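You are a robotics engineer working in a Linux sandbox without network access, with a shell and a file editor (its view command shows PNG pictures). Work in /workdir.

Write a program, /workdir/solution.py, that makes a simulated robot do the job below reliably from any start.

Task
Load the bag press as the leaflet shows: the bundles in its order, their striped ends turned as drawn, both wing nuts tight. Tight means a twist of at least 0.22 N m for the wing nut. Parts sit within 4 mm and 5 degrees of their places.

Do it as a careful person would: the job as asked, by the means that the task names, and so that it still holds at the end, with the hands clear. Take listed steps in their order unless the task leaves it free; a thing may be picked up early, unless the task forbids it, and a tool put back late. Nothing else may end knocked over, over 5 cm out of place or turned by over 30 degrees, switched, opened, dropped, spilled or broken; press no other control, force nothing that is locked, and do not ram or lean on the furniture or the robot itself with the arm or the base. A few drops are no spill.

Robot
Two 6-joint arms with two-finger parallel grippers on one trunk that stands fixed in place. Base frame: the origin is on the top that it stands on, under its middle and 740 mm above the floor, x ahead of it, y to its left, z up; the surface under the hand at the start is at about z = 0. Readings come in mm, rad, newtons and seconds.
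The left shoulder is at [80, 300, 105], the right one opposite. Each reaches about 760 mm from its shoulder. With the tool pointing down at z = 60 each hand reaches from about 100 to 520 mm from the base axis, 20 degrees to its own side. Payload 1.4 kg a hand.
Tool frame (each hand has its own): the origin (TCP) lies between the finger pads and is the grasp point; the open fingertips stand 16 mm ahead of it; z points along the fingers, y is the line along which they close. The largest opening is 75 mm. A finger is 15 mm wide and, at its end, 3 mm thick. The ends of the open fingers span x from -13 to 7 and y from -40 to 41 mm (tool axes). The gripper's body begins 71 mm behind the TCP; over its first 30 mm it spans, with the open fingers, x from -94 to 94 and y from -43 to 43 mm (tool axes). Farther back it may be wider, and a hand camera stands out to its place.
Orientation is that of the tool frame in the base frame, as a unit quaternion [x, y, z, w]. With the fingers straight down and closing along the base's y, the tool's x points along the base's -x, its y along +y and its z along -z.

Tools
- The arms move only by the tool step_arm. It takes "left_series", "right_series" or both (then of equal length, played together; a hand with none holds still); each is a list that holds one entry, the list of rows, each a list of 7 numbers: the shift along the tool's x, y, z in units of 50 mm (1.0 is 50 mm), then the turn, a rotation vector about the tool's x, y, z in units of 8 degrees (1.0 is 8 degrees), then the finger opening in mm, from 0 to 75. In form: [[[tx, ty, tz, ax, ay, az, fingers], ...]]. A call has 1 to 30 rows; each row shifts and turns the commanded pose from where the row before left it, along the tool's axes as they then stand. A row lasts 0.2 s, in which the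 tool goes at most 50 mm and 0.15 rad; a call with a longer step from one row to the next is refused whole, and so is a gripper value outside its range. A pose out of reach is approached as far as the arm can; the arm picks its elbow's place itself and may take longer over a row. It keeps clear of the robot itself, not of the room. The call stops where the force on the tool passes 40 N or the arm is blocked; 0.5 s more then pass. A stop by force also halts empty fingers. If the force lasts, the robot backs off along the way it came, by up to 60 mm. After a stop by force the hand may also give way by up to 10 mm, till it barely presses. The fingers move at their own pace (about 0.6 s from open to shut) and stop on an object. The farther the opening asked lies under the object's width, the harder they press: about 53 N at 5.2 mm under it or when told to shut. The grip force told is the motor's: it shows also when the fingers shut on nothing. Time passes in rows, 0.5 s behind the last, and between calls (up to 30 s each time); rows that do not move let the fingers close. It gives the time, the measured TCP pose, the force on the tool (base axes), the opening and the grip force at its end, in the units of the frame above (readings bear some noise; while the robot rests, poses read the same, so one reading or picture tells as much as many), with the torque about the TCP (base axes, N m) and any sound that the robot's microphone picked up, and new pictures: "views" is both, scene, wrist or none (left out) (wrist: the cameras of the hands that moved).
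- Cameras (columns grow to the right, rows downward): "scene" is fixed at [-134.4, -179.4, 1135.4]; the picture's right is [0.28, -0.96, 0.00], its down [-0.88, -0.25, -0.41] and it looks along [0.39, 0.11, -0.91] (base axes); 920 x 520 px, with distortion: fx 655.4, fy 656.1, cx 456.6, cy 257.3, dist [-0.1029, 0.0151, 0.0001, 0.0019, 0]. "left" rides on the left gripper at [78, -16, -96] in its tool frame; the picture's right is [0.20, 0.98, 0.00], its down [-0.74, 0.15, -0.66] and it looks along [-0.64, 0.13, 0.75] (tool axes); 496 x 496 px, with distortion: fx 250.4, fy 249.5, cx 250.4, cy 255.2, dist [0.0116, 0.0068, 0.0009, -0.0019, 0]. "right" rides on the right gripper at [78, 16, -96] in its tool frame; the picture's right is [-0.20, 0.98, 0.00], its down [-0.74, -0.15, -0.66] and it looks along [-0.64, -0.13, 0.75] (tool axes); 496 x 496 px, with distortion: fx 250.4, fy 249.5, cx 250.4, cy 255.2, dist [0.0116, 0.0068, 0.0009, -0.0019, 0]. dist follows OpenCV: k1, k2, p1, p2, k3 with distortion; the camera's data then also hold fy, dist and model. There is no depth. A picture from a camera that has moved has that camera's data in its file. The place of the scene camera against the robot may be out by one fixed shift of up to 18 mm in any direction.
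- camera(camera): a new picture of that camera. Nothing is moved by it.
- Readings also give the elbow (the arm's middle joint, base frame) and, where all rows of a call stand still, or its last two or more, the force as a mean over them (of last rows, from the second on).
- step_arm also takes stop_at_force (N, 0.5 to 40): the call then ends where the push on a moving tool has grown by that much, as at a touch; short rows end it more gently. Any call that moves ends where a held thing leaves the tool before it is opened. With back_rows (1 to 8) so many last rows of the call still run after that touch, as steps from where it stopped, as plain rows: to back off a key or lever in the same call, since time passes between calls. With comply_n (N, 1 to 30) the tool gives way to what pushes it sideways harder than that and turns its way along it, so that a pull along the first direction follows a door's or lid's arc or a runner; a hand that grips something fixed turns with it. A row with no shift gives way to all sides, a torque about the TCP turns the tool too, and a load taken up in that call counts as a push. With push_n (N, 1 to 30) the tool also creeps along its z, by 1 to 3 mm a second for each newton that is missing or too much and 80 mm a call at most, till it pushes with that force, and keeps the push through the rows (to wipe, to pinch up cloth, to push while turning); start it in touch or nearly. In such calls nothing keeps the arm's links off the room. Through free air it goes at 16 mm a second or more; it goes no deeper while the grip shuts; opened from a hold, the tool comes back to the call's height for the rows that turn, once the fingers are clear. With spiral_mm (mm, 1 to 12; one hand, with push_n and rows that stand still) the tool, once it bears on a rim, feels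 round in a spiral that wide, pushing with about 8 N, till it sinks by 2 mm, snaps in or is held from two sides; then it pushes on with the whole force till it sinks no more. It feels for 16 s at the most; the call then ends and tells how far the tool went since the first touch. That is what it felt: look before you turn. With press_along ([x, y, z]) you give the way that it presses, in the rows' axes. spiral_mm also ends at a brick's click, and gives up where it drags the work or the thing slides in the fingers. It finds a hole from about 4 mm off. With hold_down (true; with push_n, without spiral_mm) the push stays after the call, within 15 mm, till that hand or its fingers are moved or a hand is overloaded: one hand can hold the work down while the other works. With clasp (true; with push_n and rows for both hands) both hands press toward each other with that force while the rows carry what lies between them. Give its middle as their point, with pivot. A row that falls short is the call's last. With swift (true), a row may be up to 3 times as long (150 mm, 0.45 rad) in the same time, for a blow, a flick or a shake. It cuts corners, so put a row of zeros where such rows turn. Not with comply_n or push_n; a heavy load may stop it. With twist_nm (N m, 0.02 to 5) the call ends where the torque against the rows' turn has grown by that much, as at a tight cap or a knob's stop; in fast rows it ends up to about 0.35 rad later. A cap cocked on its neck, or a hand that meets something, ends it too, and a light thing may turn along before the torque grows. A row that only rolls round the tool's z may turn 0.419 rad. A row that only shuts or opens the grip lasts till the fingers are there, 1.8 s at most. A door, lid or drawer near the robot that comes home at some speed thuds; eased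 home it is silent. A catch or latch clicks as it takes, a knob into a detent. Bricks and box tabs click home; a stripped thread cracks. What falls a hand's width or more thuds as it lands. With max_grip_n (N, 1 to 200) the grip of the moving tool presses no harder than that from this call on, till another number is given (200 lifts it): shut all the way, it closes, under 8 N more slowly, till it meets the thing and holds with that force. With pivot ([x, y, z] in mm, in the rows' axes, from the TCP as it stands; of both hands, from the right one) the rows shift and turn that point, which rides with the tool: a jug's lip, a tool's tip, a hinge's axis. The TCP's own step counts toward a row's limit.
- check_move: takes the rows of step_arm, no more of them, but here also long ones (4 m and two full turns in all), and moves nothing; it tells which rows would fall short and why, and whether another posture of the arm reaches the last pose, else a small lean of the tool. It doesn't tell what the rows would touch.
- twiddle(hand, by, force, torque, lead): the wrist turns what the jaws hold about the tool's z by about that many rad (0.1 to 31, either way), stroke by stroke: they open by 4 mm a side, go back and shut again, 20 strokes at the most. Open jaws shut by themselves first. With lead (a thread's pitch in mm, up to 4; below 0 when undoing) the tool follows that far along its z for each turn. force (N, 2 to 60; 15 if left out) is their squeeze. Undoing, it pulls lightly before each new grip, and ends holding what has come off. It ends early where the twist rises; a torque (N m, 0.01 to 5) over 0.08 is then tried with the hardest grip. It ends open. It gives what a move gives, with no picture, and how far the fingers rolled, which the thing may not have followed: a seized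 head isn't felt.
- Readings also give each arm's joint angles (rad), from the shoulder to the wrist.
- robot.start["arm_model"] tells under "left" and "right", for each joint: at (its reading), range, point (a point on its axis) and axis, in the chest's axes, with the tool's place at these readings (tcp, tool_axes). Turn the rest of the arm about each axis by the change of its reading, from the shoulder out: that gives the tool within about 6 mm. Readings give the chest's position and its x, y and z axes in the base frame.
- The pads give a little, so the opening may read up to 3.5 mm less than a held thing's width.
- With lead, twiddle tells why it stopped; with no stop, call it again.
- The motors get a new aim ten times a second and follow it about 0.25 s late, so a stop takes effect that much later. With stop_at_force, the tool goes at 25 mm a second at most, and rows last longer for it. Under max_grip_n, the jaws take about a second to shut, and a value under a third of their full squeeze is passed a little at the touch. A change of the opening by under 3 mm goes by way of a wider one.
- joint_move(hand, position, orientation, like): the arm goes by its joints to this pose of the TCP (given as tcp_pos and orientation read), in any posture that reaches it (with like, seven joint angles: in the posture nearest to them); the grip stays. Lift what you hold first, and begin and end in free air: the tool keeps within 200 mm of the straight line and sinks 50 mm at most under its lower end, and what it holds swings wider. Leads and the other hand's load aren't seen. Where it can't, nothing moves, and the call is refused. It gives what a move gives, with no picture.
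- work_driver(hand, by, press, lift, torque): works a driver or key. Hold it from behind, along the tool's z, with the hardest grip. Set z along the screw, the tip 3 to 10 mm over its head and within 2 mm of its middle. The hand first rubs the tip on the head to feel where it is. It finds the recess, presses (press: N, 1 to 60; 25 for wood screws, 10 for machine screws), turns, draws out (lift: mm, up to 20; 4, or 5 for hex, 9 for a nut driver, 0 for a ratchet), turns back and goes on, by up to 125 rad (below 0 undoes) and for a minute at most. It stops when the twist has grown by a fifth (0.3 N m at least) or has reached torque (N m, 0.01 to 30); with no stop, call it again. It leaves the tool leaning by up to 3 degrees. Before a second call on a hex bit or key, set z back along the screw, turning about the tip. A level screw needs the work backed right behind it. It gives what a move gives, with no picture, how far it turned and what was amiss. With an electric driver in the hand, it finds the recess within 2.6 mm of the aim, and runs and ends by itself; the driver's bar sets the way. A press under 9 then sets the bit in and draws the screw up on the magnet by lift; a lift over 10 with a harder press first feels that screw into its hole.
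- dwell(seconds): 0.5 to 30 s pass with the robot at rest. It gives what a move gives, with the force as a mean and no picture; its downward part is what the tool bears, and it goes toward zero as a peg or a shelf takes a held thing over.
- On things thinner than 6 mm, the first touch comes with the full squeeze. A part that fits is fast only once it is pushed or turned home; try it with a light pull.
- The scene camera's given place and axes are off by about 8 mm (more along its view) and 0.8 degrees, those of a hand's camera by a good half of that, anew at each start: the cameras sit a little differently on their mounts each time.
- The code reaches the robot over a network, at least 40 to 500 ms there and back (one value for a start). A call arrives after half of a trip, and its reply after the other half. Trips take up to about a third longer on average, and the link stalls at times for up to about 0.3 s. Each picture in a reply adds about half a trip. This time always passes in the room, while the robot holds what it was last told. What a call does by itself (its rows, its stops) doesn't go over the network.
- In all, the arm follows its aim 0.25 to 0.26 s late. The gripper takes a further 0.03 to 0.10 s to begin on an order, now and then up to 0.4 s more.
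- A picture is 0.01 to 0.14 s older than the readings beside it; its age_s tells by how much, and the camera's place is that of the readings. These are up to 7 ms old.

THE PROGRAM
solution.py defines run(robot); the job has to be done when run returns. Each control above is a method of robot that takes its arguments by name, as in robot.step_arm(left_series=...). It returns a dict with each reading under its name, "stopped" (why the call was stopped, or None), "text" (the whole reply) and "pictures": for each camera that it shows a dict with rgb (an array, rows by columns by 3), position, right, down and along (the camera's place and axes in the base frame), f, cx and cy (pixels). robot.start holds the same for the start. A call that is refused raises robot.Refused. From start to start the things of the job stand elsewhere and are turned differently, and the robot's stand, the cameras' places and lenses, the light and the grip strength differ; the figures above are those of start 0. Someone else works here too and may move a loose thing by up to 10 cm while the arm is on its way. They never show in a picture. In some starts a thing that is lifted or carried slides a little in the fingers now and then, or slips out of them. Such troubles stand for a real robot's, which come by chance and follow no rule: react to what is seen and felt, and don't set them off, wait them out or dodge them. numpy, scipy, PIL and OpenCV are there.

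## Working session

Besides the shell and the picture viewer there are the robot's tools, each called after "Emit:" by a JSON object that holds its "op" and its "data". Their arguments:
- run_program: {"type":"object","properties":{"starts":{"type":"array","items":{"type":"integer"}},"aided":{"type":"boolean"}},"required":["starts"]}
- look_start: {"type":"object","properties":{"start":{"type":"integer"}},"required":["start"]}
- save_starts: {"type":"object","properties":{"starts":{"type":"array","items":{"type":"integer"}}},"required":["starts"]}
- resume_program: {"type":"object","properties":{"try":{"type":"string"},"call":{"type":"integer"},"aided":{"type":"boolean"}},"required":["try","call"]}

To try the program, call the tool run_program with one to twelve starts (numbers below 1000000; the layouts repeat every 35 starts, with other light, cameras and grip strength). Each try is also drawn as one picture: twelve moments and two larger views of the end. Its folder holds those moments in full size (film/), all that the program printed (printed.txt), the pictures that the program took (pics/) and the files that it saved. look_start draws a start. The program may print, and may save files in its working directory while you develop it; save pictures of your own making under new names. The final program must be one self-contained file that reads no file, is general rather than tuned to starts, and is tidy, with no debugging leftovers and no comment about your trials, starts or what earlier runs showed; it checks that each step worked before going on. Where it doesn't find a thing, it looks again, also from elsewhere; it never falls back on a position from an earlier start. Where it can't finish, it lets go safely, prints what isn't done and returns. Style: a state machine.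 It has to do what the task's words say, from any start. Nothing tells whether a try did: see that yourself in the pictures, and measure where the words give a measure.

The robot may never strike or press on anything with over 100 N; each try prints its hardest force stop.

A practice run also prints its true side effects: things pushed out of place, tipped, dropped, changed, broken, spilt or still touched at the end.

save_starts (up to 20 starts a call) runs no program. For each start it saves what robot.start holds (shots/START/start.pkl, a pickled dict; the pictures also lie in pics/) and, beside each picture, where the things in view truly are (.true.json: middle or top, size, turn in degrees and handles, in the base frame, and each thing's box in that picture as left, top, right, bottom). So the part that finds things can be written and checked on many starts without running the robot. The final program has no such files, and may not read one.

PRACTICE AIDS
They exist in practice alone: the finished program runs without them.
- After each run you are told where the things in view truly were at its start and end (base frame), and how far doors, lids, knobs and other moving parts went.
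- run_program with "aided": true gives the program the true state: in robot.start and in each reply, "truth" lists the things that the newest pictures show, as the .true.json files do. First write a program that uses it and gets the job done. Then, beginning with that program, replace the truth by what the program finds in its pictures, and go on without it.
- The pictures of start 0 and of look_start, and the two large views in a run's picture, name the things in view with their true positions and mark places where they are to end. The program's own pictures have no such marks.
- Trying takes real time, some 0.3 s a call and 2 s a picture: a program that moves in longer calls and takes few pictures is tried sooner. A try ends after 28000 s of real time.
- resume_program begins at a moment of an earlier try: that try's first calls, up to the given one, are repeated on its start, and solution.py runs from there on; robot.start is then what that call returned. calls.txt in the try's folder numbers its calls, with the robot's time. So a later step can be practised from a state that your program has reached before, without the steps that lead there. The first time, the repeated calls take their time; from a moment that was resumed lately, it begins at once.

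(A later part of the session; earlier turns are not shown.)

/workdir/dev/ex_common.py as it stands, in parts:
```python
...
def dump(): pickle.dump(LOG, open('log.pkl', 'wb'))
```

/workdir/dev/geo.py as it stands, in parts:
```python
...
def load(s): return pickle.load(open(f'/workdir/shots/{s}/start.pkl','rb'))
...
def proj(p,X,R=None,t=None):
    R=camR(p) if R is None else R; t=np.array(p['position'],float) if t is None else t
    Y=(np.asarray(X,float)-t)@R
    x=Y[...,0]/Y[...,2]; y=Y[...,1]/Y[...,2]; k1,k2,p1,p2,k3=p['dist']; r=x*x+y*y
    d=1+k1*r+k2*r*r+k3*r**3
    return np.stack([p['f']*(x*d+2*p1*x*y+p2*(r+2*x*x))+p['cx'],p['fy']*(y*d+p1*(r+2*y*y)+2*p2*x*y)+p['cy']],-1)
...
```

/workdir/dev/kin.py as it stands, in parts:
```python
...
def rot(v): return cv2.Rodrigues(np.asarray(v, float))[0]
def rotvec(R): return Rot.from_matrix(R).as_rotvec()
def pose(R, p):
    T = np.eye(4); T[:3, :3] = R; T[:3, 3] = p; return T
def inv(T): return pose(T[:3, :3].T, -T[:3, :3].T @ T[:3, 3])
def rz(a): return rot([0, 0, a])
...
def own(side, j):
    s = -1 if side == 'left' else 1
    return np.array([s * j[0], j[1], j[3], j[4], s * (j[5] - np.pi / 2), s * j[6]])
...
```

Emit:
{"op": "run_program", "data": {"starts": [0,1,3,12], "aided": true}}

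```text
start 0: the program ran to its end; ended at 144 s after 50 calls; force stops 0; side effects: none; picture: runs/005_start0/film.png
truly, at the start (base frame, mm): orange bundle middle [385.0, 299.0, 10.0], turned -3.0 degrees; press board middle [247.0, -235.0, 5.0], turned -179.0 degrees; purple bundle middle [289.0, 188.0, 10.0], turned 12.0 degrees; press board middle [413.0, -356.0, 5.0], turned 6.0 degrees; pink bundle middle [268.0, 394.0, 10.0], turned -168.0 degrees; top beam middle [298.0, -488.0, 9.0], turned -162.0 degrees; spacer sleeve middle [421.0, -54.0, 15.0], turned 66.0 degrees; spacer sleeve middle [412.0, 217.0, 15.0], turned -18.0 degrees; thick washer middle [97.0, -145.0, 4.0], turned -83.0 degrees; thick washer middle [175.0, 31.0, 4.0], turned 167.0 degrees; wing nut middle [211.0, 96.0, 13.0], turned -10.0 degrees; wing nut middle [243.0, -143.0, 13.0], turned 100.0 degrees; blotting paper ream middle [650.0, 440.0, 15.0], turned -88.0 degrees; leaflet middle [595.0, -1.0, 133.0], turned -99.0 degrees
truly, at the end (base frame, mm): orange bundle middle [385.0, 299.0, 10.0], turned -3.0 degrees; press board middle [247.0, -235.0, 5.0], turned -179.0 degrees; purple bundle middle [289.0, 188.0, 10.0], turned 12.0 degrees; press board middle [413.0, -356.0, 5.0], turned 6.0 degrees; pink bundle middle [268.0, 394.0, 10.0], turned -168.0 degrees; top beam middle [298.0, -488.0, 9.0], turned -162.0 degrees; spacer sleeve middle [421.0, -54.0, 15.0], turned 66.0 degrees; spacer sleeve middle [412.0, 217.0, 15.0], turned -18.0 degrees; thick washer middle [97.0, -145.0, 4.0], turned -83.0 degrees; thick washer middle [175.0, 31.0, 4.0], turned 167.0 degrees; wing nut middle [211.0, 96.0, 13.0], turned -10.0 degrees; wing nut middle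 [243.0, -143.0, 13.0], turned 100.0 degrees
0.81] rot [-0.34  0.42 -0.14] F [2.3, -0.2, 1.3] w 75.0 None
right t 88.7 cmd [ 227.09 -161.38  236.81] err [ 0.31 -0.42  0.49] rot [-0.01 -0.27  0.17] F [-1.8, -1.1, -3.9] w 75.0 None
right t 92.0 cmd [ 253.72 -174.53  206.59] err [-0.72 -0.97 -0.59] rot [ 0.11  0.62 -0.38] F [1.3, 0.8, 3.0] w 75.0 None
right t 96.4 cmd [219.53   6.15 227.13] err [ 1.97 -0.85  1.67] rot [ 0.12 -0.39  0.25] F [-0.5, -3.3, -3.5] w 75.0 None
right t 98.6 cmd [ 264.01 -102.29  254.56] err [ 1.09 -0.41 -0.56] rot [-0.49 -0.26  0.36] F [2.3, 1.0, 2.0] w 75.0 None
right t 104.0 cmd [ 317.   -108.03  238.73] err [ 0.   -1.57  0.17] rot [ 0.01  0.12 -0.49] F [0.8, 0.5, 1.4] w 75.0 None
right t 107.2 cmd [ 219.83 -103.23  230.48] err [ 0.77  0.63 -0.08] rot [0.33 0.16 0.5 ] F [1.9, 1.5, 2.7] w 75.0 None
right t 109.0 cmd [252.17 -64.49 222.37] err [ 0.53 -1.61  0.83] rot [ 0.03 -0.01 -0.3 ] F [-4.3, -2.9, -3.5] w 75.0 None
right t 111.2 cmd [226.35 -87.49 249.76] err [-0.85 -1.41 -0.76] rot [-0.29  0.54 -0.32] F [1.5, 2.2, 3.9] w 75.0 None
right t 114.2 cmd [ 182.22 -202.03  233.31] err [ 1.58 -0.17  0.89] rot [ 0.01 -0.26  0.26] F [0.8, 0.6, 2.0] w 75.0 None
right t 117.1 cmd [ 260.96 -244.63  223.57] err [ 1.24 -1.97 -0.07] rot [-0.28 -0.08  0.24] F [-2.2, -0.1, -3.0] w 75.0 None
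right t 121.7 cmd [196.69 -56.68 207.47] err [-0.99  0.38  0.33] rot [ 0.4   0.38 -0.35] F [-1.8, -3.0, -2.0] w 75.0 None
right t 124.7 cmd [231.66 -96.78 222.75] err [-0.36 -2.02 -0.55] rot [-0.36 -0.11  0.35] F [-1.9, -0.8, -3.1] w 75.0 None
right t 126.9 cmd [ 225.02 -328.13  215.  ] err [ 0.18 -1.47  1.3 ] rot [-0.12 -0.15 -0.46] F [1.5, -1.1, 2.7] w 75.0 None
right t 129.3 cmd [ 176.74 -150.95  229.16] err [-1.24 -3.35 -0.16] rot [-0.14 -0.04 -0.64] F [-1.3, 0.1, -1.2] w 75.0 None
right t 130.7 cmd [ 242.43 -138.19  225.34] err [-0.93 -0.21  0.06] rot [ 0.41  0.55 -0.12] F [-2.5, -1.5, -2.5] w 75.0 None
right t 132.2 cmd [ 256.75 -281.35  226.22] err [ 0.35 -2.15  0.78] rot [-0.1  -0.27 -0.22] F [1.2, 0.0, 1.8] w 75.0 None
right t 133.6 cmd [ 310.86 -245.06  209.06] err [ 1.84 -2.44  0.34] rot [-0.04 -0.45 -0.58] F [-2.6, -1.2, -2.7] w 75.0 None
right t 135.0 cmd [ 261.86 -192.58  205.01] err [-0.06 -1.62 -0.41] rot [-0.41  0.18 -0.34] F [-0.6, -1.6, -2.7] w 75.0 None
right t 139.8 cmd [261.72 -54.56 211.45] err [-0.22 -1.44 -0.25] rot [-0.04 -0.03  0.24] F [0.7, -0.1, -0.3] w 75.0 None
right t 143.6 cmd [ 150. -520.  200.] err [ 4.3 -3.4  0.4] rot [-0.19 -0.42 -0.13] F [2.1, -3.2, 2.4] w 75.0 None

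start 1: the program ran to its end; ended at 144 s after 50 calls; force stops 0; side effects: none; picture: runs/005_start1/film.png
truly, at the start (base frame, mm): orange bundle middle [256.0, 361.0, 10.0], turned -2.0 degrees; press board middle [370.0, -182.0, 5.0], turned -3.0 degrees; purple bundle middle [282.0, 274.0, 10.0], turned -9.0 degrees; press board middle [355.0, -262.0, 5.0], turned 0.0 degrees; pink bundle middle [265.0, 510.0, 10.0], turned 6.0 degrees; top beam middle [352.0, -446.0, 9.0], turned 64.0 degrees; spacer sleeve middle [443.0, -10.0, 15.0], turned 102.0 degrees; spacer sleeve middle [416.0, 119.0, 15.0], turned 103.0 degrees; thick washer middle [242.0, 172.0, 4.0], turned -7.0 degrees; thick washer middle [133.0, 41.0, 4.0], turned -72.0 degrees; wing nut middle [172.0, 151.0, 13.0], turned -136.0 degrees; wing nut middle [196.0, -75.0, 13.0], turned -19.0 degrees; leaflet middle [615.0, 88.0, 133.0], turned -95.0 degrees; blotting paper ream middle [650.0, 490.0, 15.0], turned -88.0 degrees
truly, at the end (base frame, mm): orange bundle middle [256.0, 361.0, 10.0], turned -2.0 degrees; press board middle [370.0, -182.0, 5.0], turned -3.0 degrees; purple bundle middle [282.0, 274.0, 10.0], turned -9.0 degrees; press board middle [355.0, -262.0, 5.0], turned 0.0 degrees; pink bundle middle [265.0, 510.0, 10.0], turned 6.0 degrees; top beam middle [352.0, -446.0, 9.0], turned 64.0 degrees; spacer sleeve middle [443.0, -10.0, 15.0], turned 102.0 degrees; spacer sleeve middle [416.0, 119.0, 15.0], turned 103.0 degrees; thick washer middle [242.0, 172.0, 4.0], turned -7.0 degrees; thick washer middle [133.0, 41.0, 4.0], turned -72.0 degrees; wing nut middle [172.0, 151.0, 13.0], turned -136.0 degrees; wing nut middle [196.0, -75.0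, 13.0], turned -19.0 degrees
.89  1.31] rot [-0.3  -0.19 -0.39] F [1.2, 0.8, 2.4] w 75.0 None
right t 89.0 cmd [ 227.09 -161.38  236.81] err [0.41 0.68 0.49] rot [ 0.16 -0.13  0.37] F [-2.8, -0.9, -2.8] w 75.0 None
right t 92.4 cmd [ 253.72 -174.53  206.59] err [-0.72 -0.27 -0.19] rot [ 0.13  0.44 -0.17] F [1.2, -0.2, 1.7] w 75.0 None
right t 96.8 cmd [219.53   6.15 227.13] err [ 0.57 -1.55  0.17] rot [ 0.06 -0.24  0.02] F [-0.6, -4.5, -4.5] w 75.0 None
right t 99.0 cmd [ 264.01 -102.29  254.56] err [-0.11  0.29 -0.76] rot [-0.27 -0.36  0.22] F [1.0, 0.8, 0.3] w 75.0 None
right t 104.5 cmd [ 317.   -108.03  238.73] err [-0.7  -3.47  0.27] rot [-0.07  0.02 -0.46] F [-0.8, -0.7, -1.5] w 75.0 None
right t 107.7 cmd [ 219.83 -103.23  230.48] err [ 1.87  0.93 -0.78] rot [ 0.23 -0.09  0.1 ] F [3.2, 2.0, 3.0] w 75.0 None
right t 109.5 cmd [252.17 -64.49 222.37] err [ 0.93 -2.01 -1.57] rot [-0.49 -0.06 -0.39] F [-2.2, -1.5, -2.1] w 75.0 None
right t 111.7 cmd [226.35 -87.49 249.76] err [-0.15  0.69 -0.76] rot [ 0.14  0.39 -0.28] F [-0.9, -2.7, -2.5] w 75.0 None
right t 114.6 cmd [ 182.22 -202.03  233.31] err [ 2.58  0.13 -1.01] rot [ 0.3  -0.3   0.09] F [-0.4, 1.9, 1.7] w 75.0 None
right t 117.7 cmd [ 260.96 -244.63  223.57] err [-0.66 -2.27 -0.57] rot [-0.23 -0.22  0.14] F [-0.1, 0.2, 1.3] w 75.0 None
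right t 122.2 cmd [196.69 -56.68 207.47] err [-0.89 -1.52 -0.07] rot [ 0.39  0.37 -0.19] F [-1.0, -2.0, -2.2] w 75.0 None
right t 125.3 cmd [231.66 -96.78 222.75] err [-0.86 -1.92 -1.05] rot [-0.31 -0.08  0.01] F [0.9, 2.2, 2.1] w 75.0 None
right t 127.5 cmd [ 225.02 -328.13  215.  ] err [ 1.38 -1.87 -0.  ] rot [-0.49 -0.64 -0.23] F [1.2, 0.6, 2.8] w 75.0 None
right t 129.8 cmd [ 176.74 -150.95  229.16] err [-0.14 -1.15 -1.46] rot [-0.08 -0.04  0.2 ] F [1.5, 0.9, 1.3] w 75.0 None
right t 131.2 cmd [ 242.43 -138.19  225.34] err [ 0.27 -1.91 -0.54] rot [-0.28 -0.04 -0.45] F [-1.0, -1.9, -3.3] w 75.0 None
right t 132.8 cmd [ 256.75 -281.35  226.22] err [ 2.55 -0.25 -1.82] rot [-0.24 -0.44 -0.34] F [1.1, 0.7, 1.8] w 75.0 None
right t 134.2 cmd [ 310.86 -245.06  209.06] err [ 1.94 -2.94  0.54] rot [-0.01 -0.23 -0.29] F [-3.4, -0.6, -3.7] w 75.0 None
right t 135.6 cmd [ 261.86 -192.58  205.01] err [-0.56 -3.32  0.39] rot [-0.52  0.2  -0.18] F [3.3, -1.1, 2.7] w 75.0 None
right t 140.4 cmd [261.72 -54.56 211.45] err [-0.92  0.06  0.15] rot [0.17 0.25 0.3 ] F [-2.0, -2.0, -3.1] w 75.0 None
right t 144.2 cmd [ 150. -520.  200.] err [ 2.4 -0.9  0.9] rot [-0.12 -0.34 -0.29] F [1.4, -2.7, 3.1] w 75.0 None

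start 3: the program ran to its end; ended at 147 s after 50 calls; force stops 0; side effects: none; picture: runs/005_start3/film.png
truly, at the start (base frame, mm): orange bundle middle [415.0, 293.0, 10.0], turned -27.0 degrees; press board middle [311.0, -174.0, 5.0], turned 1.0 degrees; purple bundle middle [223.0, 242.0, 10.0], turned -121.0 degrees; press board middle [407.0, -280.0, 5.0], turned -174.0 degrees; pink bundle middle [413.0, 481.0, 10.0], turned -132.0 degrees; top beam middle [493.0, -422.0, 9.0], turned -11.0 degrees; spacer sleeve middle [387.0, 79.0, 15.0], turned 32.0 degrees; spacer sleeve middle [245.0, 11.0, 15.0], turned -144.0 degrees; thick washer middle [138.0, 46.0, 4.0], turned -40.0 degrees; thick washer middle [208.0, -79.0, 4.0], turned -26.0 degrees; wing nut middle [424.0, 135.0, 13.0], turned 33.0 degrees; wing nut middle [446.0, 53.0, 13.0], turned 31.0 degrees; blotting paper ream middle [650.0, 490.0, 15.0], turned -88.0 degrees; leaflet middle [606.0, -9.0, 133.0], turned -91.0 degrees
truly, at the end (base frame, mm): orange bundle middle [415.0, 293.0, 10.0], turned -27.0 degrees; press board middle [311.0, -174.0, 5.0], turned 1.0 degrees; purple bundle middle [223.0, 242.0, 10.0], turned -121.0 degrees; press board middle [407.0, -280.0, 5.0], turned -174.0 degrees; pink bundle middle [413.0, 481.0, 10.0], turned -132.0 degrees; top beam middle [493.0, -422.0, 9.0], turned -11.0 degrees; spacer sleeve middle [387.0, 79.0, 15.0], turned 32.0 degrees; spacer sleeve middle [245.0, 11.0, 15.0], turned -144.0 degrees; thick washer middle [138.0, 46.0, 4.0], turned -40.0 degrees; thick washer middle [208.0, -79.0, 4.0], turned -26.0 degrees; wing nut middle [424.0, 135.0, 13.0], turned 33.0 degrees; wing nut middle [446.0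, 53.0, 13.0], turned 31.0 degrees
.65 -1.39  0.51] rot [-0.47  0.15 -0.4 ] F [2.9, -1.2, 3.3] w 75.0 None
right t 90.7 cmd [ 227.09 -161.38  236.81] err [ 1.01 -0.52  0.39] rot [ 0.3  -0.47  0.43] F [-1.5, -0.9, -1.8] w 75.0 None
right t 94.2 cmd [ 253.72 -174.53  206.59] err [-1.52 -0.57 -0.89] rot [ 0.23  0.39 -0.15] F [0.9, 1.8, 1.9] w 75.0 None
right t 98.6 cmd [219.53   6.15 227.13] err [ 1.17 -1.45  0.27] rot [ 0.16 -0.37  0.03] F [-1.1, -2.2, -1.0] w 75.0 None
right t 101.1 cmd [ 264.01 -102.29  254.56] err [ 1.09 -0.41  0.24] rot [-0.07 -0.47  0.23] F [0.9, 0.2, 1.7] w 75.0 None
right t 106.5 cmd [ 317.   -108.03  238.73] err [-0.6  -1.17  0.57] rot [-0.35 -0.27 -0.27] F [3.0, 1.8, 2.0] w 75.0 None
right t 109.8 cmd [ 219.83 -103.23  230.48] err [0.27 0.33 0.32] rot [ 0.46 -0.17  0.28] F [1.2, 2.1, 2.5] w 75.0 None
right t 111.7 cmd [252.17 -64.49 222.37] err [-1.37 -2.61  0.03] rot [-0.34 -0.1  -0.3 ] F [0.9, 1.5, 2.5] w 75.0 None
right t 113.9 cmd [226.35 -87.49 249.76] err [-0.35 -1.01 -0.76] rot [-0.13  0.2   0.07] F [0.4, -2.4, -2.1] w 75.0 None
right t 117.0 cmd [ 182.22 -202.03  233.31] err [ 0.88  0.03 -0.01] rot [-0.02 -0.26  0.37] F [-0.8, 2.3, 2.9] w 75.0 None
right t 120.0 cmd [ 260.96 -244.63  223.57] err [ 1.74 -1.77  0.03] rot [-0.62 -0.18  0.34] F [-1.7, 1.0, -2.6] w 75.0 None
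right t 124.7 cmd [196.69 -56.68 207.47] err [ 0.21 -0.82 -1.77] rot [ 0.4   0.22 -0.36] F [-0.9, -3.9, -2.9] w 75.0 None
right t 127.8 cmd [231.66 -96.78 222.75] err [-1.26 -1.62 -0.85] rot [-0.36 -0.22  0.34] F [2.4, 2.0, 2.1] w 75.0 None
right t 130.0 cmd [ 225.02 -328.13  215.  ] err [ 2.18 -1.97  1.1 ] rot [-0.28 -0.57 -0.19] F [2.7, 0.4, 2.2] w 75.0 None
right t 132.5 cmd [ 176.74 -150.95  229.16] err [ 0.46 -0.55 -1.16] rot [-0.2   0.18 -0.1 ] F [-0.4, -1.6, -2.7] w 75.0 None
right t 133.9 cmd [ 242.43 -138.19  225.34] err [ 0.57 -0.51 -1.04] rot [ 0.19  0.02 -0.29] F [-1.6, -1.3, -2.2] w 75.0 None
right t 135.6 cmd [ 256.75 -281.35  226.22] err [ 2.15 -1.65 -0.22] rot [-0.27 -0.61 -0.19] F [2.0, -0.5, 2.6] w 75.0 None
right t 137.0 cmd [ 310.86 -245.06  209.06] err [ 1.74 -1.94  0.04] rot [ 0.12 -0.45 -0.38] F [-3.0, 0.0, -4.1] w 75.0 None
right t 138.5 cmd [ 261.86 -192.58  205.01] err [-1.16 -2.02 -0.81] rot [-0.3   0.17 -0.51] F [2.2, 0.8, 3.0] w 75.0 None
right t 143.3 cmd [261.72 -54.56 211.45] err [-0.92 -0.64  1.25] rot [0.1  0.02 0.37] F [-0.6, 0.5, 1.5] w 75.0 None
right t 147.2 cmd [ 150. -520.  200.] err [ 2.4 -3.6 -1.3] rot [-0.06 -0.63  0.  ] F [0.3, 0.0, 0.3] w 75.0 None

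start 12: the program ran to its end; ended at 147 s after 50 calls; force stops 0; side effects: none; picture: runs/005_start12/film.png
truly, at the start (base frame, mm): orange bundle middle [300.0, 331.0, 10.0], turned 10.0 degrees; press board middle [325.0, -237.0, 5.0], turned -2.0 degrees; purple bundle middle [303.0, 218.0, 10.0], turned 18.0 degrees; press board middle [347.0, -331.0, 5.0], turned -1.0 degrees; pink bundle middle [309.0, 459.0, 10.0], turned 176.0 degrees; top beam middle [311.0, -447.0, 9.0], turned 161.0 degrees; spacer sleeve middle [220.0, -57.0, 15.0], turned -19.0 degrees; spacer sleeve middle [153.0, -97.0, 15.0], turned -91.0 degrees; thick washer middle [434.0, 43.0, 4.0], turned -118.0 degrees; thick washer middle [446.0, -18.0, 4.0], turned -34.0 degrees; wing nut middle [135.0, 137.0, 13.0], turned 78.0 degrees; wing nut middle [509.0, -83.0, 13.0], turned 99.0 degrees; blotting paper ream middle [650.0, 440.0, 15.0], turned -88.0 degrees; leaflet middle [654.0, -87.0, 133.0], turned -89.0 degrees
truly, at the end (base frame, mm): orange bundle middle [300.0, 331.0, 10.0], turned 10.0 degrees; press board middle [325.0, -237.0, 5.0], turned -2.0 degrees; purple bundle middle [303.0, 218.0, 10.0], turned 18.0 degrees; press board middle [347.0, -331.0, 5.0], turned -1.0 degrees; pink bundle middle [309.0, 459.0, 10.0], turned 176.0 degrees; top beam middle [311.0, -447.0, 9.0], turned 161.0 degrees; spacer sleeve middle [220.0, -57.0, 15.0], turned -19.0 degrees; spacer sleeve middle [153.0, -97.0, 15.0], turned -91.0 degrees; thick washer middle [434.0, 43.0, 4.0], turned -118.0 degrees; thick washer middle [446.0, -18.0, 4.0], turned -34.0 degrees; wing nut middle [135.0, 137.0, 13.0], turned 78.0 degrees; wing nut middle [509.0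, -83.0, 13.0], turned 99.0 degrees
err [-1.15 -1.69 -1.29] rot [-0.41  0.34 -0.17] F [1.8, 0.3, 2.8] w 75.0 None
right t 90.7 cmd [ 227.09 -161.38  236.81] err [ 0.41  0.48 -0.31] rot [ 0.06 -0.1   0.11] F [-0.5, -1.1, -0.1] w 75.0 None
right t 94.1 cmd [ 253.72 -174.53  206.59] err [-1.72 -0.67 -1.29] rot [-0.03  0.67 -0.25] F [0.6, 1.2, 1.9] w 75.0 None
right t 98.6 cmd [219.53   6.15 227.13] err [-0.13 -1.05  1.47] rot [-0.1  -0.24  0.24] F [0.2, -0.5, 0.8] w 75.0 None
right t 100.8 cmd [ 264.01 -102.29  254.56] err [ 0.69 -0.01 -0.46] rot [-0.22 -0.26  0.24] F [2.2, 1.3, 2.9] w 75.0 None
right t 106.3 cmd [ 317.   -108.03  238.73] err [-0.1  -1.67  0.97] rot [-0.18 -0.2  -0.41] F [-1.9, -1.8, -3.6] w 75.0 None
right t 109.5 cmd [ 219.83 -103.23  230.48] err [ 0.17 -0.27  0.02] rot [0.27 0.02 0.37] F [-0.7, 0.2, -0.6] w 75.0 None
right t 111.6 cmd [252.17 -64.49 222.37] err [0.63 0.09 0.43] rot [ 0.08 -0.12 -0.22] F [-3.8, -1.5, -3.0] w 75.0 None
right t 113.8 cmd [226.35 -87.49 249.76] err [-0.95 -1.11 -1.26] rot [-0.14  0.57 -0.29] F [1.1, 2.5, 2.3] w 75.0 None
right t 116.9 cmd [ 182.22 -202.03  233.31] err [-0.02  0.03  0.39] rot [ 0.01 -0.26  0.26] F [0.0, 0.6, 1.1] w 75.0 None
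right t 120.1 cmd [ 260.96 -244.63  223.57] err [0.24 0.53 0.33] rot [-0.3  -0.15 -0.03] F [1.0, -1.8, 1.8] w 75.0 None
right t 124.7 cmd [196.69 -56.68 207.47] err [-0.59 -0.02  0.73] rot [ 0.28  0.12 -0.05] F [-1.1, -2.6, -1.9] w 75.0 None
right t 127.8 cmd [231.66 -96.78 222.75] err [ 0.64 -2.02 -0.95] rot [-0.36 -0.22  0.34] F [-0.4, -1.1, -2.4] w 75.0 None
right t 130.0 cmd [ 225.02 -328.13  215.  ] err [ 1.28 -0.57  0.5 ] rot [-0.28 -0.19 -0.12] F [1.2, 0.8, 2.5] w 75.0 None
right t 132.5 cmd [ 176.74 -150.95  229.16] err [ 0.96 -1.25 -0.06] rot [-0.01 -0.12 -0.23] F [0.4, 1.5, 0.4] w 75.0 None
right t 133.9 cmd [ 242.43 -138.19  225.34] err [-1.13 -1.61 -2.84] rot [ 0.21  0.27 -0.19] F [-0.8, 0.0, -2.5] w 75.0 None
right t 135.6 cmd [ 256.75 -281.35  226.22] err [-0.85  0.75  1.58] rot [-0.28  0.06 -0.14] F [1.1, -0.9, 0.0] w 75.0 None
right t 137.0 cmd [ 310.86 -245.06  209.06] err [ 1.24 -1.34  0.14] rot [ 0.   -0.2  -0.54] F [-2.8, -0.6, -3.2] w 75.0 None
right t 138.5 cmd [ 261.86 -192.58  205.01] err [-0.16 -1.62 -0.21] rot [-0.3   0.17 -0.51] F [1.6, 0.0, 2.8] w 75.0 None
right t 143.3 cmd [261.72 -54.56 211.45] err [-2.22 -1.24  0.75] rot [0.02 0.14 0.5 ] F [1.7, -0.2, 0.8] w 75.0 None
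right t 147.2 cmd [ 150. -520.  200.] err [0.8 0.6 1. ] rot [-0.19 -0.44 -0.18] F [1.4, -2.9, 2.8] w 75.0 None
```

```bash
cd /workdir; cat > dev/vis0.py <<'E'
from kin import *
TABLE_RGB = np.array([95., 115., 101.])
# material: log(R/G), log(B/G) prototypes
TONES = dict(table=[(-.19, -.13), (-.24,-.14)], grey=[(0.01, -.02)], pine=[(.22, -.48), (.17,-.36), (.27,-.58)], oak=[(.40, -.38), (.28, -.22), (.5,-.55)], orange=[(.62, -.93), (.45,-.75),(.8,-1.2)],
             purple=[(.5, .85), (.28,.48)], pink=[(.48, .2), (.25,.12)], brass=[(.2, -.95), (.03, -1.0), (.05,-.6)])
NAMES = list(TONES) + ['black']
class Shot:
    def __init__(s, pic):
        s.pic = pic; s.read = pose(Rot.from_matrix(np.array([pic['right'], pic['down'], pic['along']]).T).as_matrix(), pic['position']); s.T = s.read
        rgb = pic['rgb'].astype(np.float32); s.h, s.w = rgb.shape[:2]
        sm = cv2.GaussianBlur(rgb, (0, 0), 1.0) + 1
        a, b = np.log(sm[..., 0] / sm[..., 1]), np.log(sm[..., 2] / sm[..., 1])
        green = (a + b < -.22) & (a < -.07) & (b>-.4) & (sm[..., 1] > 35)
        gain = TABLE_RGB / np.median(rgb[green], 0)
        s.rgb = rgb * gain.astype(np.float32)
        sm = cv2.GaussianBlur(s.rgb, (0, 0), .8) + 2
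        s.a, s.b, s.v = np.log(sm[..., 0] / sm[..., 1]), np.log(sm[..., 2] / sm[..., 1]), sm.mean(2)
        d = np.array([np.min([(s.a - u) ** 2 + .5*(s.b - v) ** 2 for u, v in TONES[n]], 0) for n in TONES])
        s.label = d.argmin(0).astype(np.uint8)
        s.label[(s.label == 1) & (s.v < 75)] = NAMES.index('black')
    def project(s, Y):
        p = s.pic; z = np.maximum(Y[..., 2], 1e-3); x = np.clip(Y[..., 0] / z, -1.6, 1.6); y = np.clip(Y[..., 1] / z, -1.6, 1.6); k1, k2, p1, p2, k3 = p['dist']; r = x * x + y * y
        d = 1 + r * (k1 + r * (k2 + r * k3))
        return np.stack([p['f'] * (x * d + 2 * p1 * x * y + p2 * (r + 2 * x * x)) + p['cx'], p['fy'] * (y * d + p1 * (r + 2 * y * y) + 2 * p2 * x * y) + p['cy']], -1)
    def rays(s, uv):
        p = s.pic; K = np.array([[p['f'], 0, p['cx']], [0, p['fy'], p['cy']], [0, 0, 1]])
        xy = cv2.undistortPoints(np.asarray(uv, float).reshape(-1, 1, 2), K, np.asarray(p['dist'], float)).reshape(-1, 2)
        return np.c_[xy, np.ones(len(xy))]
def apply(T, P): return np.asarray(P) @ T[:3, :3].T + T[:3, 3]
PAL = np.array([(0,90,0),(220,220,220),(230,200,100),(130,70,30),(255,120,0),(130,0,200),(255,130,200),(255,255,0),(30,30,30)],np.uint8)
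E
cat > tmp/t.py <<'E'
import sys; sys.path.insert(0,'dev')
from vis0 import *
ims=[]
for s,ks in ((0,(5,30)),(1,(9,33)),(3,(12,27)),(12,(15,40))):
    L=[r for _,_,r in pickle.load(open(f'runs/005_start{s}/log.pkl','rb')) if r['pictures'] and 'scene' not in r['pictures']]
    for k in ks:
        S=Shot(list(L[k]['pictures'].values())[0]); ims.append(np.hstack([np.clip(S.rgb,0,255).astype(np.uint8),PAL[S.label]])[:400])
cv2.imwrite('tmp/a.png',cv2.resize(np.vstack([np.hstack(ims[i:i+2]) for i in range(0,8,2)])[...,::-1],None,fx=.8,fy=.8,interpolation=cv2.INTER_AREA))
E
python3 tmp/t.py
```

```text
(no output)
```

View /workdir/tmp/a.png

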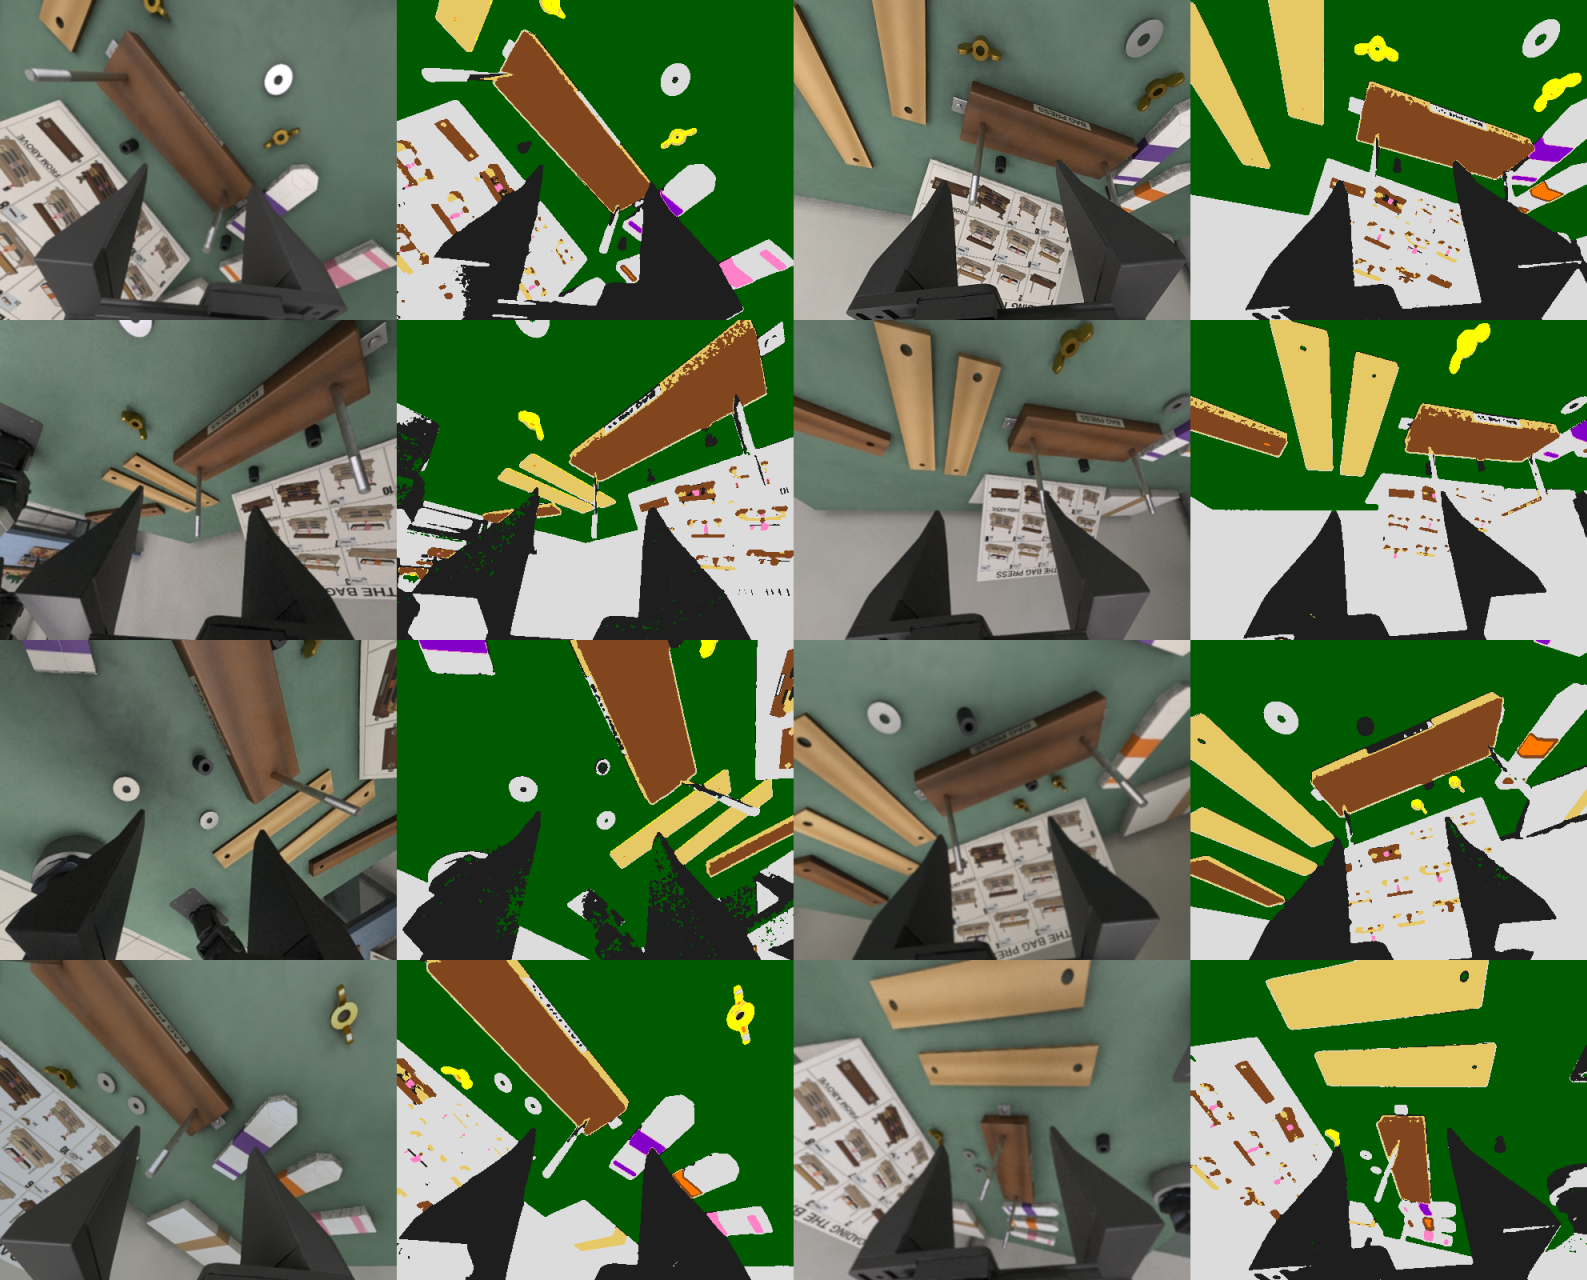

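```bash
cd /workdir; cat > dev/vis1.py <<'E'
from vis0 import *
from scipy.optimize import least_squares
def sample(im, uv):
    uv = uv.astype(np.float32); sh = uv.shape[:-1]; u = uv.reshape(sh[0], -1, 2)
    return cv2.remap(im, u[..., 0], u[..., 1], cv2.INTER_LINEAR, borderMode=cv2.BORDER_REPLICATE).reshape(sh + im.shape[2:])
def rect(l, w): return np.array([[l, w], [-l, w], [-l, -w], [l, -w]]) / 2
def prism_edges(poly, z0, z1, eye, step=8):
    P, D = [], []
    n = len(poly); nrm = [np.array([(poly[(i+1)%n] - poly[i])[1], -(poly[(i+1)%n] - poly[i])[0]]) for i in range(n)]
    front = [nrm[i] @ (eye[:2] - poly[i]) > 0 for i in range(n)]
    for i in range(n):
        a, b = poly[i], poly[(i + 1) % n]; L = np.linalg.norm(b - a); k = max(int(L / step), 2)
        t = (np.arange(k) + .5) / k; t = (2 + t * (L - 4)) / L
        P.append(np.c_[a + np.outer(t, b - a), np.full(k, z0 if front[i] else z1)]); D.append(np.tile([*((b - a) / L), 0], (k, 1)))
    return np.vstack(P), np.vstack(D)
def ring_edges(c, r, z0, z1, eye, n=24):
    a = np.arange(n) * 2 * np.pi / n; u = np.c_[np.cos(a), np.sin(a)]
    front = (u * (eye[:2] - c - r * u)).sum(1) > 0
    return np.c_[c + r * u, np.where(front, z0, z1)], np.c_[-u[:, 1], u[:, 0], 0 * a]
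def hole_edges(c, r, z, n=16):
    a = np.arange(n) * 2 * np.pi / n; u = np.c_[np.cos(a), np.sin(a)]
    return np.c_[c + r * u, np.full(n, z)], -np.c_[-u[:, 1], u[:, 0], 0 * a]
def side_edges(c, r, zs, eye):
    e = eye[:2] - c; d = np.linalg.norm(e); a0 = np.arctan2(e[1], e[0]); h = np.arccos(min(r / d, 1)); P, D = [], []
    for sg in (1, -1):
        P += [[*(c + r * np.array([np.cos(a0 + sg * h), np.sin(a0 + sg * h)])), z] for z in zs]; D += [[0, 0, sg]] * len(zs)
    return np.array(P), np.array(D, float)
def find_edges(S, M, P, D, inner, outer, reach):
    """M: part->camera. returns found uv, normals, ok"""
    Y = apply(M, P); uv = S.project(Y); t = S.project(apply(M, P + .2 * D)) - uv; t /= np.linalg.norm(t, axis=1, keepdims=True) + 1e-9
    n = np.c_[-t[:, 1], t[:, 0]]
    off = np.arange(-reach - 3, reach + 3.01, .5)
    G = uv[:, None] + off[None, :, None] * n[:, None]
    prof = (sample(S.rgb, G) + sample(S.rgb, G + t[:, None]) + sample(S.rgb, G - t[:, None])) / 3
    g = np.linalg.norm(prof[:, 8:-4] - prof[:, 4:-8], axis=2)
    lab = S.label[np.clip(G[..., 1].round().astype(int), 0, S.h - 1), np.clip(G[..., 0].round().astype(int), 0, S.w - 1)]
    sc = g * np.isin(lab[:, :-12], [NAMES.index(k) for k in inner]) * np.isin(lab[:, 12:], [NAMES.index(k) for k in outer])
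    peak = np.zeros_like(g, bool); peak[:, 1:-1] = (g[:, 1:-1] >= g[:, 2:]) & (g[:, 1:-1] >= g[:, :-2])
    o = off[6:-6]; sc = np.minimum(sc,60) * peak * np.exp(-.7 * (o / reach) ** 2)
    k = np.clip(sc.argmax(1), 1, len(o) - 2); i = np.arange(len(k))
    d = o[k] + .25 * (g[i, k - 1] - g[i, k + 1]) / np.minimum(g[i, k - 1] - 2 * g[i, k] + g[i, k + 1], -1e-6)
    f = uv + d[:, None] * n
    ok = (sc[i, k] > 8) & (Y[:, 2] > 20) & (f > 4).all(1) & (f < [S.w - 5, S.h - 5]).all(1) & (abs(d)<reach+1)
    return f, n, ok
def twist(x): return pose(rot(x[3:6]), x[:3])
def flat(x, y, yaw, z=0): return pose(rz(yaw), [x, y, z])
E
cat > dev/gt.py <<'E'
import sys; sys.path.insert(0,'/workdir/dev')
from vis1 import *
np.set_printoptions(precision=2,suppress=True,linewidth=200)
G=dict(L=290.,W=90.,H=24.,S=115.,Z=175.,r=5.,hb=6.5,hs=115.)
WOOD=['pine','oak']; ANY=NAMES
def model(name,eye,G):
    if name=='press board': return [(*prism_edges(rect(270,54),0,9,eye),WOOD,['table'])]+[(*hole_edges(np.array([s*G['hs'],0]),G['hb'],9),WOOD,ANY) for s in(1,-1)]
    if name=='top beam': return [(*prism_edges(rect(280,54),0,18,eye),WOOD,['table'])]
    if name=='thick washer': return [(*ring_edges(np.zeros(2),17,0,8,eye),['grey','black'],['table'])]
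    if name=='spacer sleeve': return [(*side_edges(np.zeros(2),11,np.arange(3,28,4),eye),['grey','black'],['table'])]
    if 'bundle' in name:
        P,D=prism_edges(rect(180,52),0,20,eye); k=(P[:,0]>-60)&(P[:,2]>10); return [(P[k],D[k],['grey','orange','purple','pink'],['table'])]
    if name=='press':
        o=[(*prism_edges(rect(G['L'],G['W']),0,G['H'],eye,step=np.hypot(G['L'],0)/35.5),WOOD,['table'])]
        for s in(1,-1):
            c=np.array([s*G['S'],0]); o.append((*side_edges(c,G['r'],np.r_[np.arange(30,70,6),G['Z']-np.arange(4,34,4)],eye),['grey','black'],WOOD+['table']))
            P,D=ring_edges(c,G['r']-1,-1,G['Z'],eye,12); k=P[:,2]>0; o.append((P[k],D[k],['grey'],WOOD+['table']))
        return o
    return []
def gather(S,T,objs,reach,G):
    out=[]
    for j,(name,O) in enumerate(objs):
        M=inv(T)@O
        if M[2,3]<-50 or np.linalg.norm(M[:3,3])>650: continue
        for e,(P,D,a,b) in enumerate(model(name,inv(M)[:3,3],G)):
            if len(P)==0: continue
            r=reach if len(P)!=16 else min(reach,3)
            if len(P)==16 and reach>5: continue
            f,n,ok=find_edges(S,M,P,D,a,b,r)
            if ok.any(): out.append((j,e,P[ok],f[ok],n[ok]))
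    return out
def fitcam(S,T,objs,G,reaches=(20,12,8,5,3,2)):
    for reach in reaches:
        ob=gather(S,T,objs,reach,G)
        if not ob: return T,0,9
        X=np.vstack([apply(objs[j][1],P) for j,e,P,f,n in ob]); f=np.vstack([o[3] for o in ob]); n=np.vstack([o[4] for o in ob])
        fun=lambda x: np.r_[((S.project(apply(inv(T@twist(x)),X))-f)*n).sum(1),x[:3]/20,x[3:]/.1]
        r=least_squares(fun,np.zeros(6),loss='cauchy',f_scale=max(reach/5,.5),x_scale=[1,1,1,.005,.005,.005],max_nfev=15); T=T@twist(r.x)
    return T,int((abs(r.fun)<1).sum()),np.median(abs(r.fun))
def coarse(S,T,objs):
    pts=[];tone=[]
    for name,O in objs:
        dims={'press board':(270,54,9,'pine'),'top beam':(280,54,18,'oak'),'press':(290,90,24,'oak'),'thick washer':(24,24,8,'grey'),'wing nut':(40,10,14,'brass')}.get(name) or ((34,48,20,name.split()[0]) if 'bundle' in name else None)
        if not dims: continue
        l,w,h,t=dims; g=np.array([[x,y,h] for x in np.linspace(-l/2+4,l/2-4,10 if l>100 else 5) for y in np.linspace(-w/2+4,w/2-4,3)])
        pts.append(apply(O,g)); tone+=[NAMES.index(t)]*len(g)
    X=np.vstack(pts); tone=np.array(tone); best=(-1e9,None)
    for c in np.arange(-.12,.121,.03):
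      for dz in (-15,0,15):
        T1=pose(T[:3,:3]@rz(c),T[:3,3]+[0,0,dz]); Y=apply(inv(T1),X); k=Y[:,2]>30; uv=S.project(Y[k])
        sh=np.array([(a,b) for a in range(-48,49,4) for b in range(-48,49,4)]); U=(uv[None]+sh[:,None]).round().astype(int)
        ins=(U>=0).all(2)&(U<496).all(2); lab=S.label[np.clip(U[...,1],0,495),np.clip(U[...,0],0,495)]
        sc=((lab==tone[k])*ins).sum(1)-((lab==0)*ins).sum(1)*.7; i=sc.argmax()
        if sc[i]>best[0]: best=(sc[i],T1@pose(rot([sh[i,1]/320,-sh[i,0]/320,0]),[0,0,0]))
    return best[1]
def draw(S,T,objs,G,sc=1):
    im=cv2.resize(np.clip(S.rgb,0,255).astype(np.uint8)[...,::-1],None,fx=sc,fy=sc,interpolation=cv2.INTER_CUBIC)
    for name,O in objs:
        M=inv(T)@O
        for P,D,a,b in model(name,inv(M)[:3,3],G):
            Y=apply(M,P)
            for u in S.project(Y[Y[:,2]>20]): cv2.circle(im,tuple(((u+.5)*sc-.5).round().astype(int).tolist()),1,(0,0,255),-1)
    return im
def loadrun(path):
    L=pickle.load(open(path+'/log.pkl','rb')); th={}
    for _,_,r in L:
        for t in r.get('truth') or []: th[(t['name'],tuple(t['centre']))]=t
    objs=[(t['name'],flat(*t['centre'][:2],np.radians(t['yaw']))) for t in th.values() if t['name'] not in('leaflet','blotting paper ream')]
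    V=[(sd,Shot(r['pictures'][sd]),own(sd,r[sd+'_joint angles']),r) for sd,_,r in L if sd in r['pictures']]
    sc=[Shot(r['pictures']['scene']) for sd,_,r in L if 'scene' in r['pictures']][0]
    # press from scene
    n,cc,st,ce=cv2.connectedComponentsWithStats((sc.label==3).astype(np.uint8)); best=None
    for i in range(1,n):
        if st[i,4]<1500: continue
        v,u=np.nonzero(cc==i); d=sc.rays(np.c_[u,v])@sc.T[:3,:3].T; X=sc.T[:3,3]+d*((20-sc.T[2,3])/d[:,2:3])
        if abs(X[:,1].mean())<150 and X[:,0].mean()<450: best=X.mean(0)
    objs.append(('press',flat(best[0],best[1],np.pi/2)))
    return objs,V,sc
if __name__=='__main__':
    objs,V,sc=loadrun(sys.argv[1]); ims=[]; out=[]
    for sd,S,q,r in V:
        T=coarse(S,S.read,objs); T,n,m=fitcam(S,T,objs[:-1],G); out.append((T,n,m))
        E=inv(S.read)@T; print(sd[0],n,round(m,2),T[:3,3]-S.read[:3,3],np.degrees(rotvec(T[:3,:3]@S.read[:3,:3].T)),end=' | ' if len(out)%2 else '\n'); ims.append(draw(S,T,objs,G)[:380])
    pickle.dump(out,open(sys.argv[1]+'/gt0.pkl','wb'))
    cv2.imwrite('/workdir/tmp/a.png',np.vstack([np.hstack([ims[j] for j in js]) for js in ((2,5,9),(25,30,35))]))
E
python3 dev/gt.py runs/005_start0
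```

```text
l 197 0.16 [1.14 5.28 4.7 ] [1.58 1.25 0.61] | l 143 0.16 [0.59 4.27 4.72] [1.3  1.55 0.66]
l 181 0.26 [3.72 6.27 4.91] [2.69 0.21 0.25] | l 127 0.2 [0.97 2.46 3.08] [2.29 1.03 0.45]
l 124 0.17 [-0.73  7.26  4.88] [1.81 0.98 0.6 ] | l 115 0.26 [2.49 2.63 4.8 ] [1.81 1.52 0.47]
l 152 0.15 [-1.03  7.83  4.58] [2.19 0.46 0.64] | l 212 0.19 [1.56 8.4  5.52] [2.38 0.55 0.67]
l 73 0.16 [-1.03 -0.78  8.57] [0.7  1.72 0.78] | l 173 0.21 [-2.54  7.52  4.07] [2.21 0.66 0.48]
l 156 0.25 [-3.29  6.71  5.49] [1.62 1.01 0.62] | l 186 0.12 [0.17 8.66 6.31] [1.84 1.04 0.78]
l 203 0.25 [2.07 5.89 5.58] [2.42 0.33 0.47] | l 147 0.1 [-3.13  4.99  3.39] [2.34 0.25 0.49]
l 160 0.17 [0.29 6.28 7.58] [1.41 1.35 0.71] | l 87 0.12 [1.01 1.21 1.89] [1.93 1.6  0.68]
l 103 0.11 [-2.5   2.67  7.66] [0.24 1.49 0.81] | l 135 0.18 [-3.07  7.85  2.34] [0.74 1.62 0.6 ]
l 247 0.23 [3.13 8.24 2.44] [1.9  1.2  0.43] | l 126 0.18 [-2.07  2.1   7.27] [0.89 1.4  0.58]
l 101 0.2 [1.59 2.38 2.59] [2.3  1.41 0.57] | l 149 0.1 [-1.22  8.16  4.48] [2.28 0.09 0.63]
r 244 0.21 [-1.21 -1.26  0.41] [-1.24  3.55 -0.95] | r 123 0.22 [ 7.31 -2.36  9.89] [-4.11  0.66 -1.08]
r 110 0.18 [3.38 1.22 6.32] [-1.7   3.74 -1.25] | r 117 0.18 [ 3.7  -2.06  9.41] [-3.42  2.53 -1.17]
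r 157 0.19 [-5.    0.01  5.83] [-3.27 -0.78 -1.33] | r 209 0.16 [ 9.4  -9.04 -2.82] [-4.68  0.86 -1.  ]
r 253 0.21 [ 5.05 -4.45 -5.25] [-3.33  2.98 -0.76] | r 76 0.12 [ 3.27 -1.74  7.77] [-3.56  1.69 -1.12]
r 204 0.19 [ 9.76 -6.46  6.83] [-4.37  1.12 -0.98] | r 76 0.11 [ 8.02 -3.2  10.49] [-4.63  1.05 -0.8 ]
r 78 0.11 [ 7.76 -2.6   6.9 ] [-4.06  0.33 -1.06] | r 234 0.23 [ 5.36 -6.83  4.74] [-3.66  1.87 -1.15]
r 231 0.26 [2.23 0.31 2.14] [-0.72  4.04 -0.82] | r 100 0.09 [11.23 -2.08  9.47] [-4.39 -0.4  -0.73]
r 226 0.24 [ 6.48 -6.7   2.61] [-4.25  1.8  -0.71] | r 235 0.23 [4.13 5.84 9.91] [-1.53  3.21 -1.17]
r 81 0.12 [10.92 -6.39  8.7 ] [-4.14  1.26 -1.03] | r 80 0.16 [ 0.55 -2.35  5.57] [-3.48  0.64 -1.42]
r 212 0.25 [3.49 3.99 6.63] [-2.    2.82 -1.07] | r 182 0.26 [5.32 2.66 5.24] [-2.04  3.1  -1.11]
r 110 0.26 [ 3.78 -0.32  4.27] [-2.42  3.1  -1.2 ] | r 147 0.22 [ 7.97 -5.48 -5.12] [-4.01  2.54 -0.77]
```

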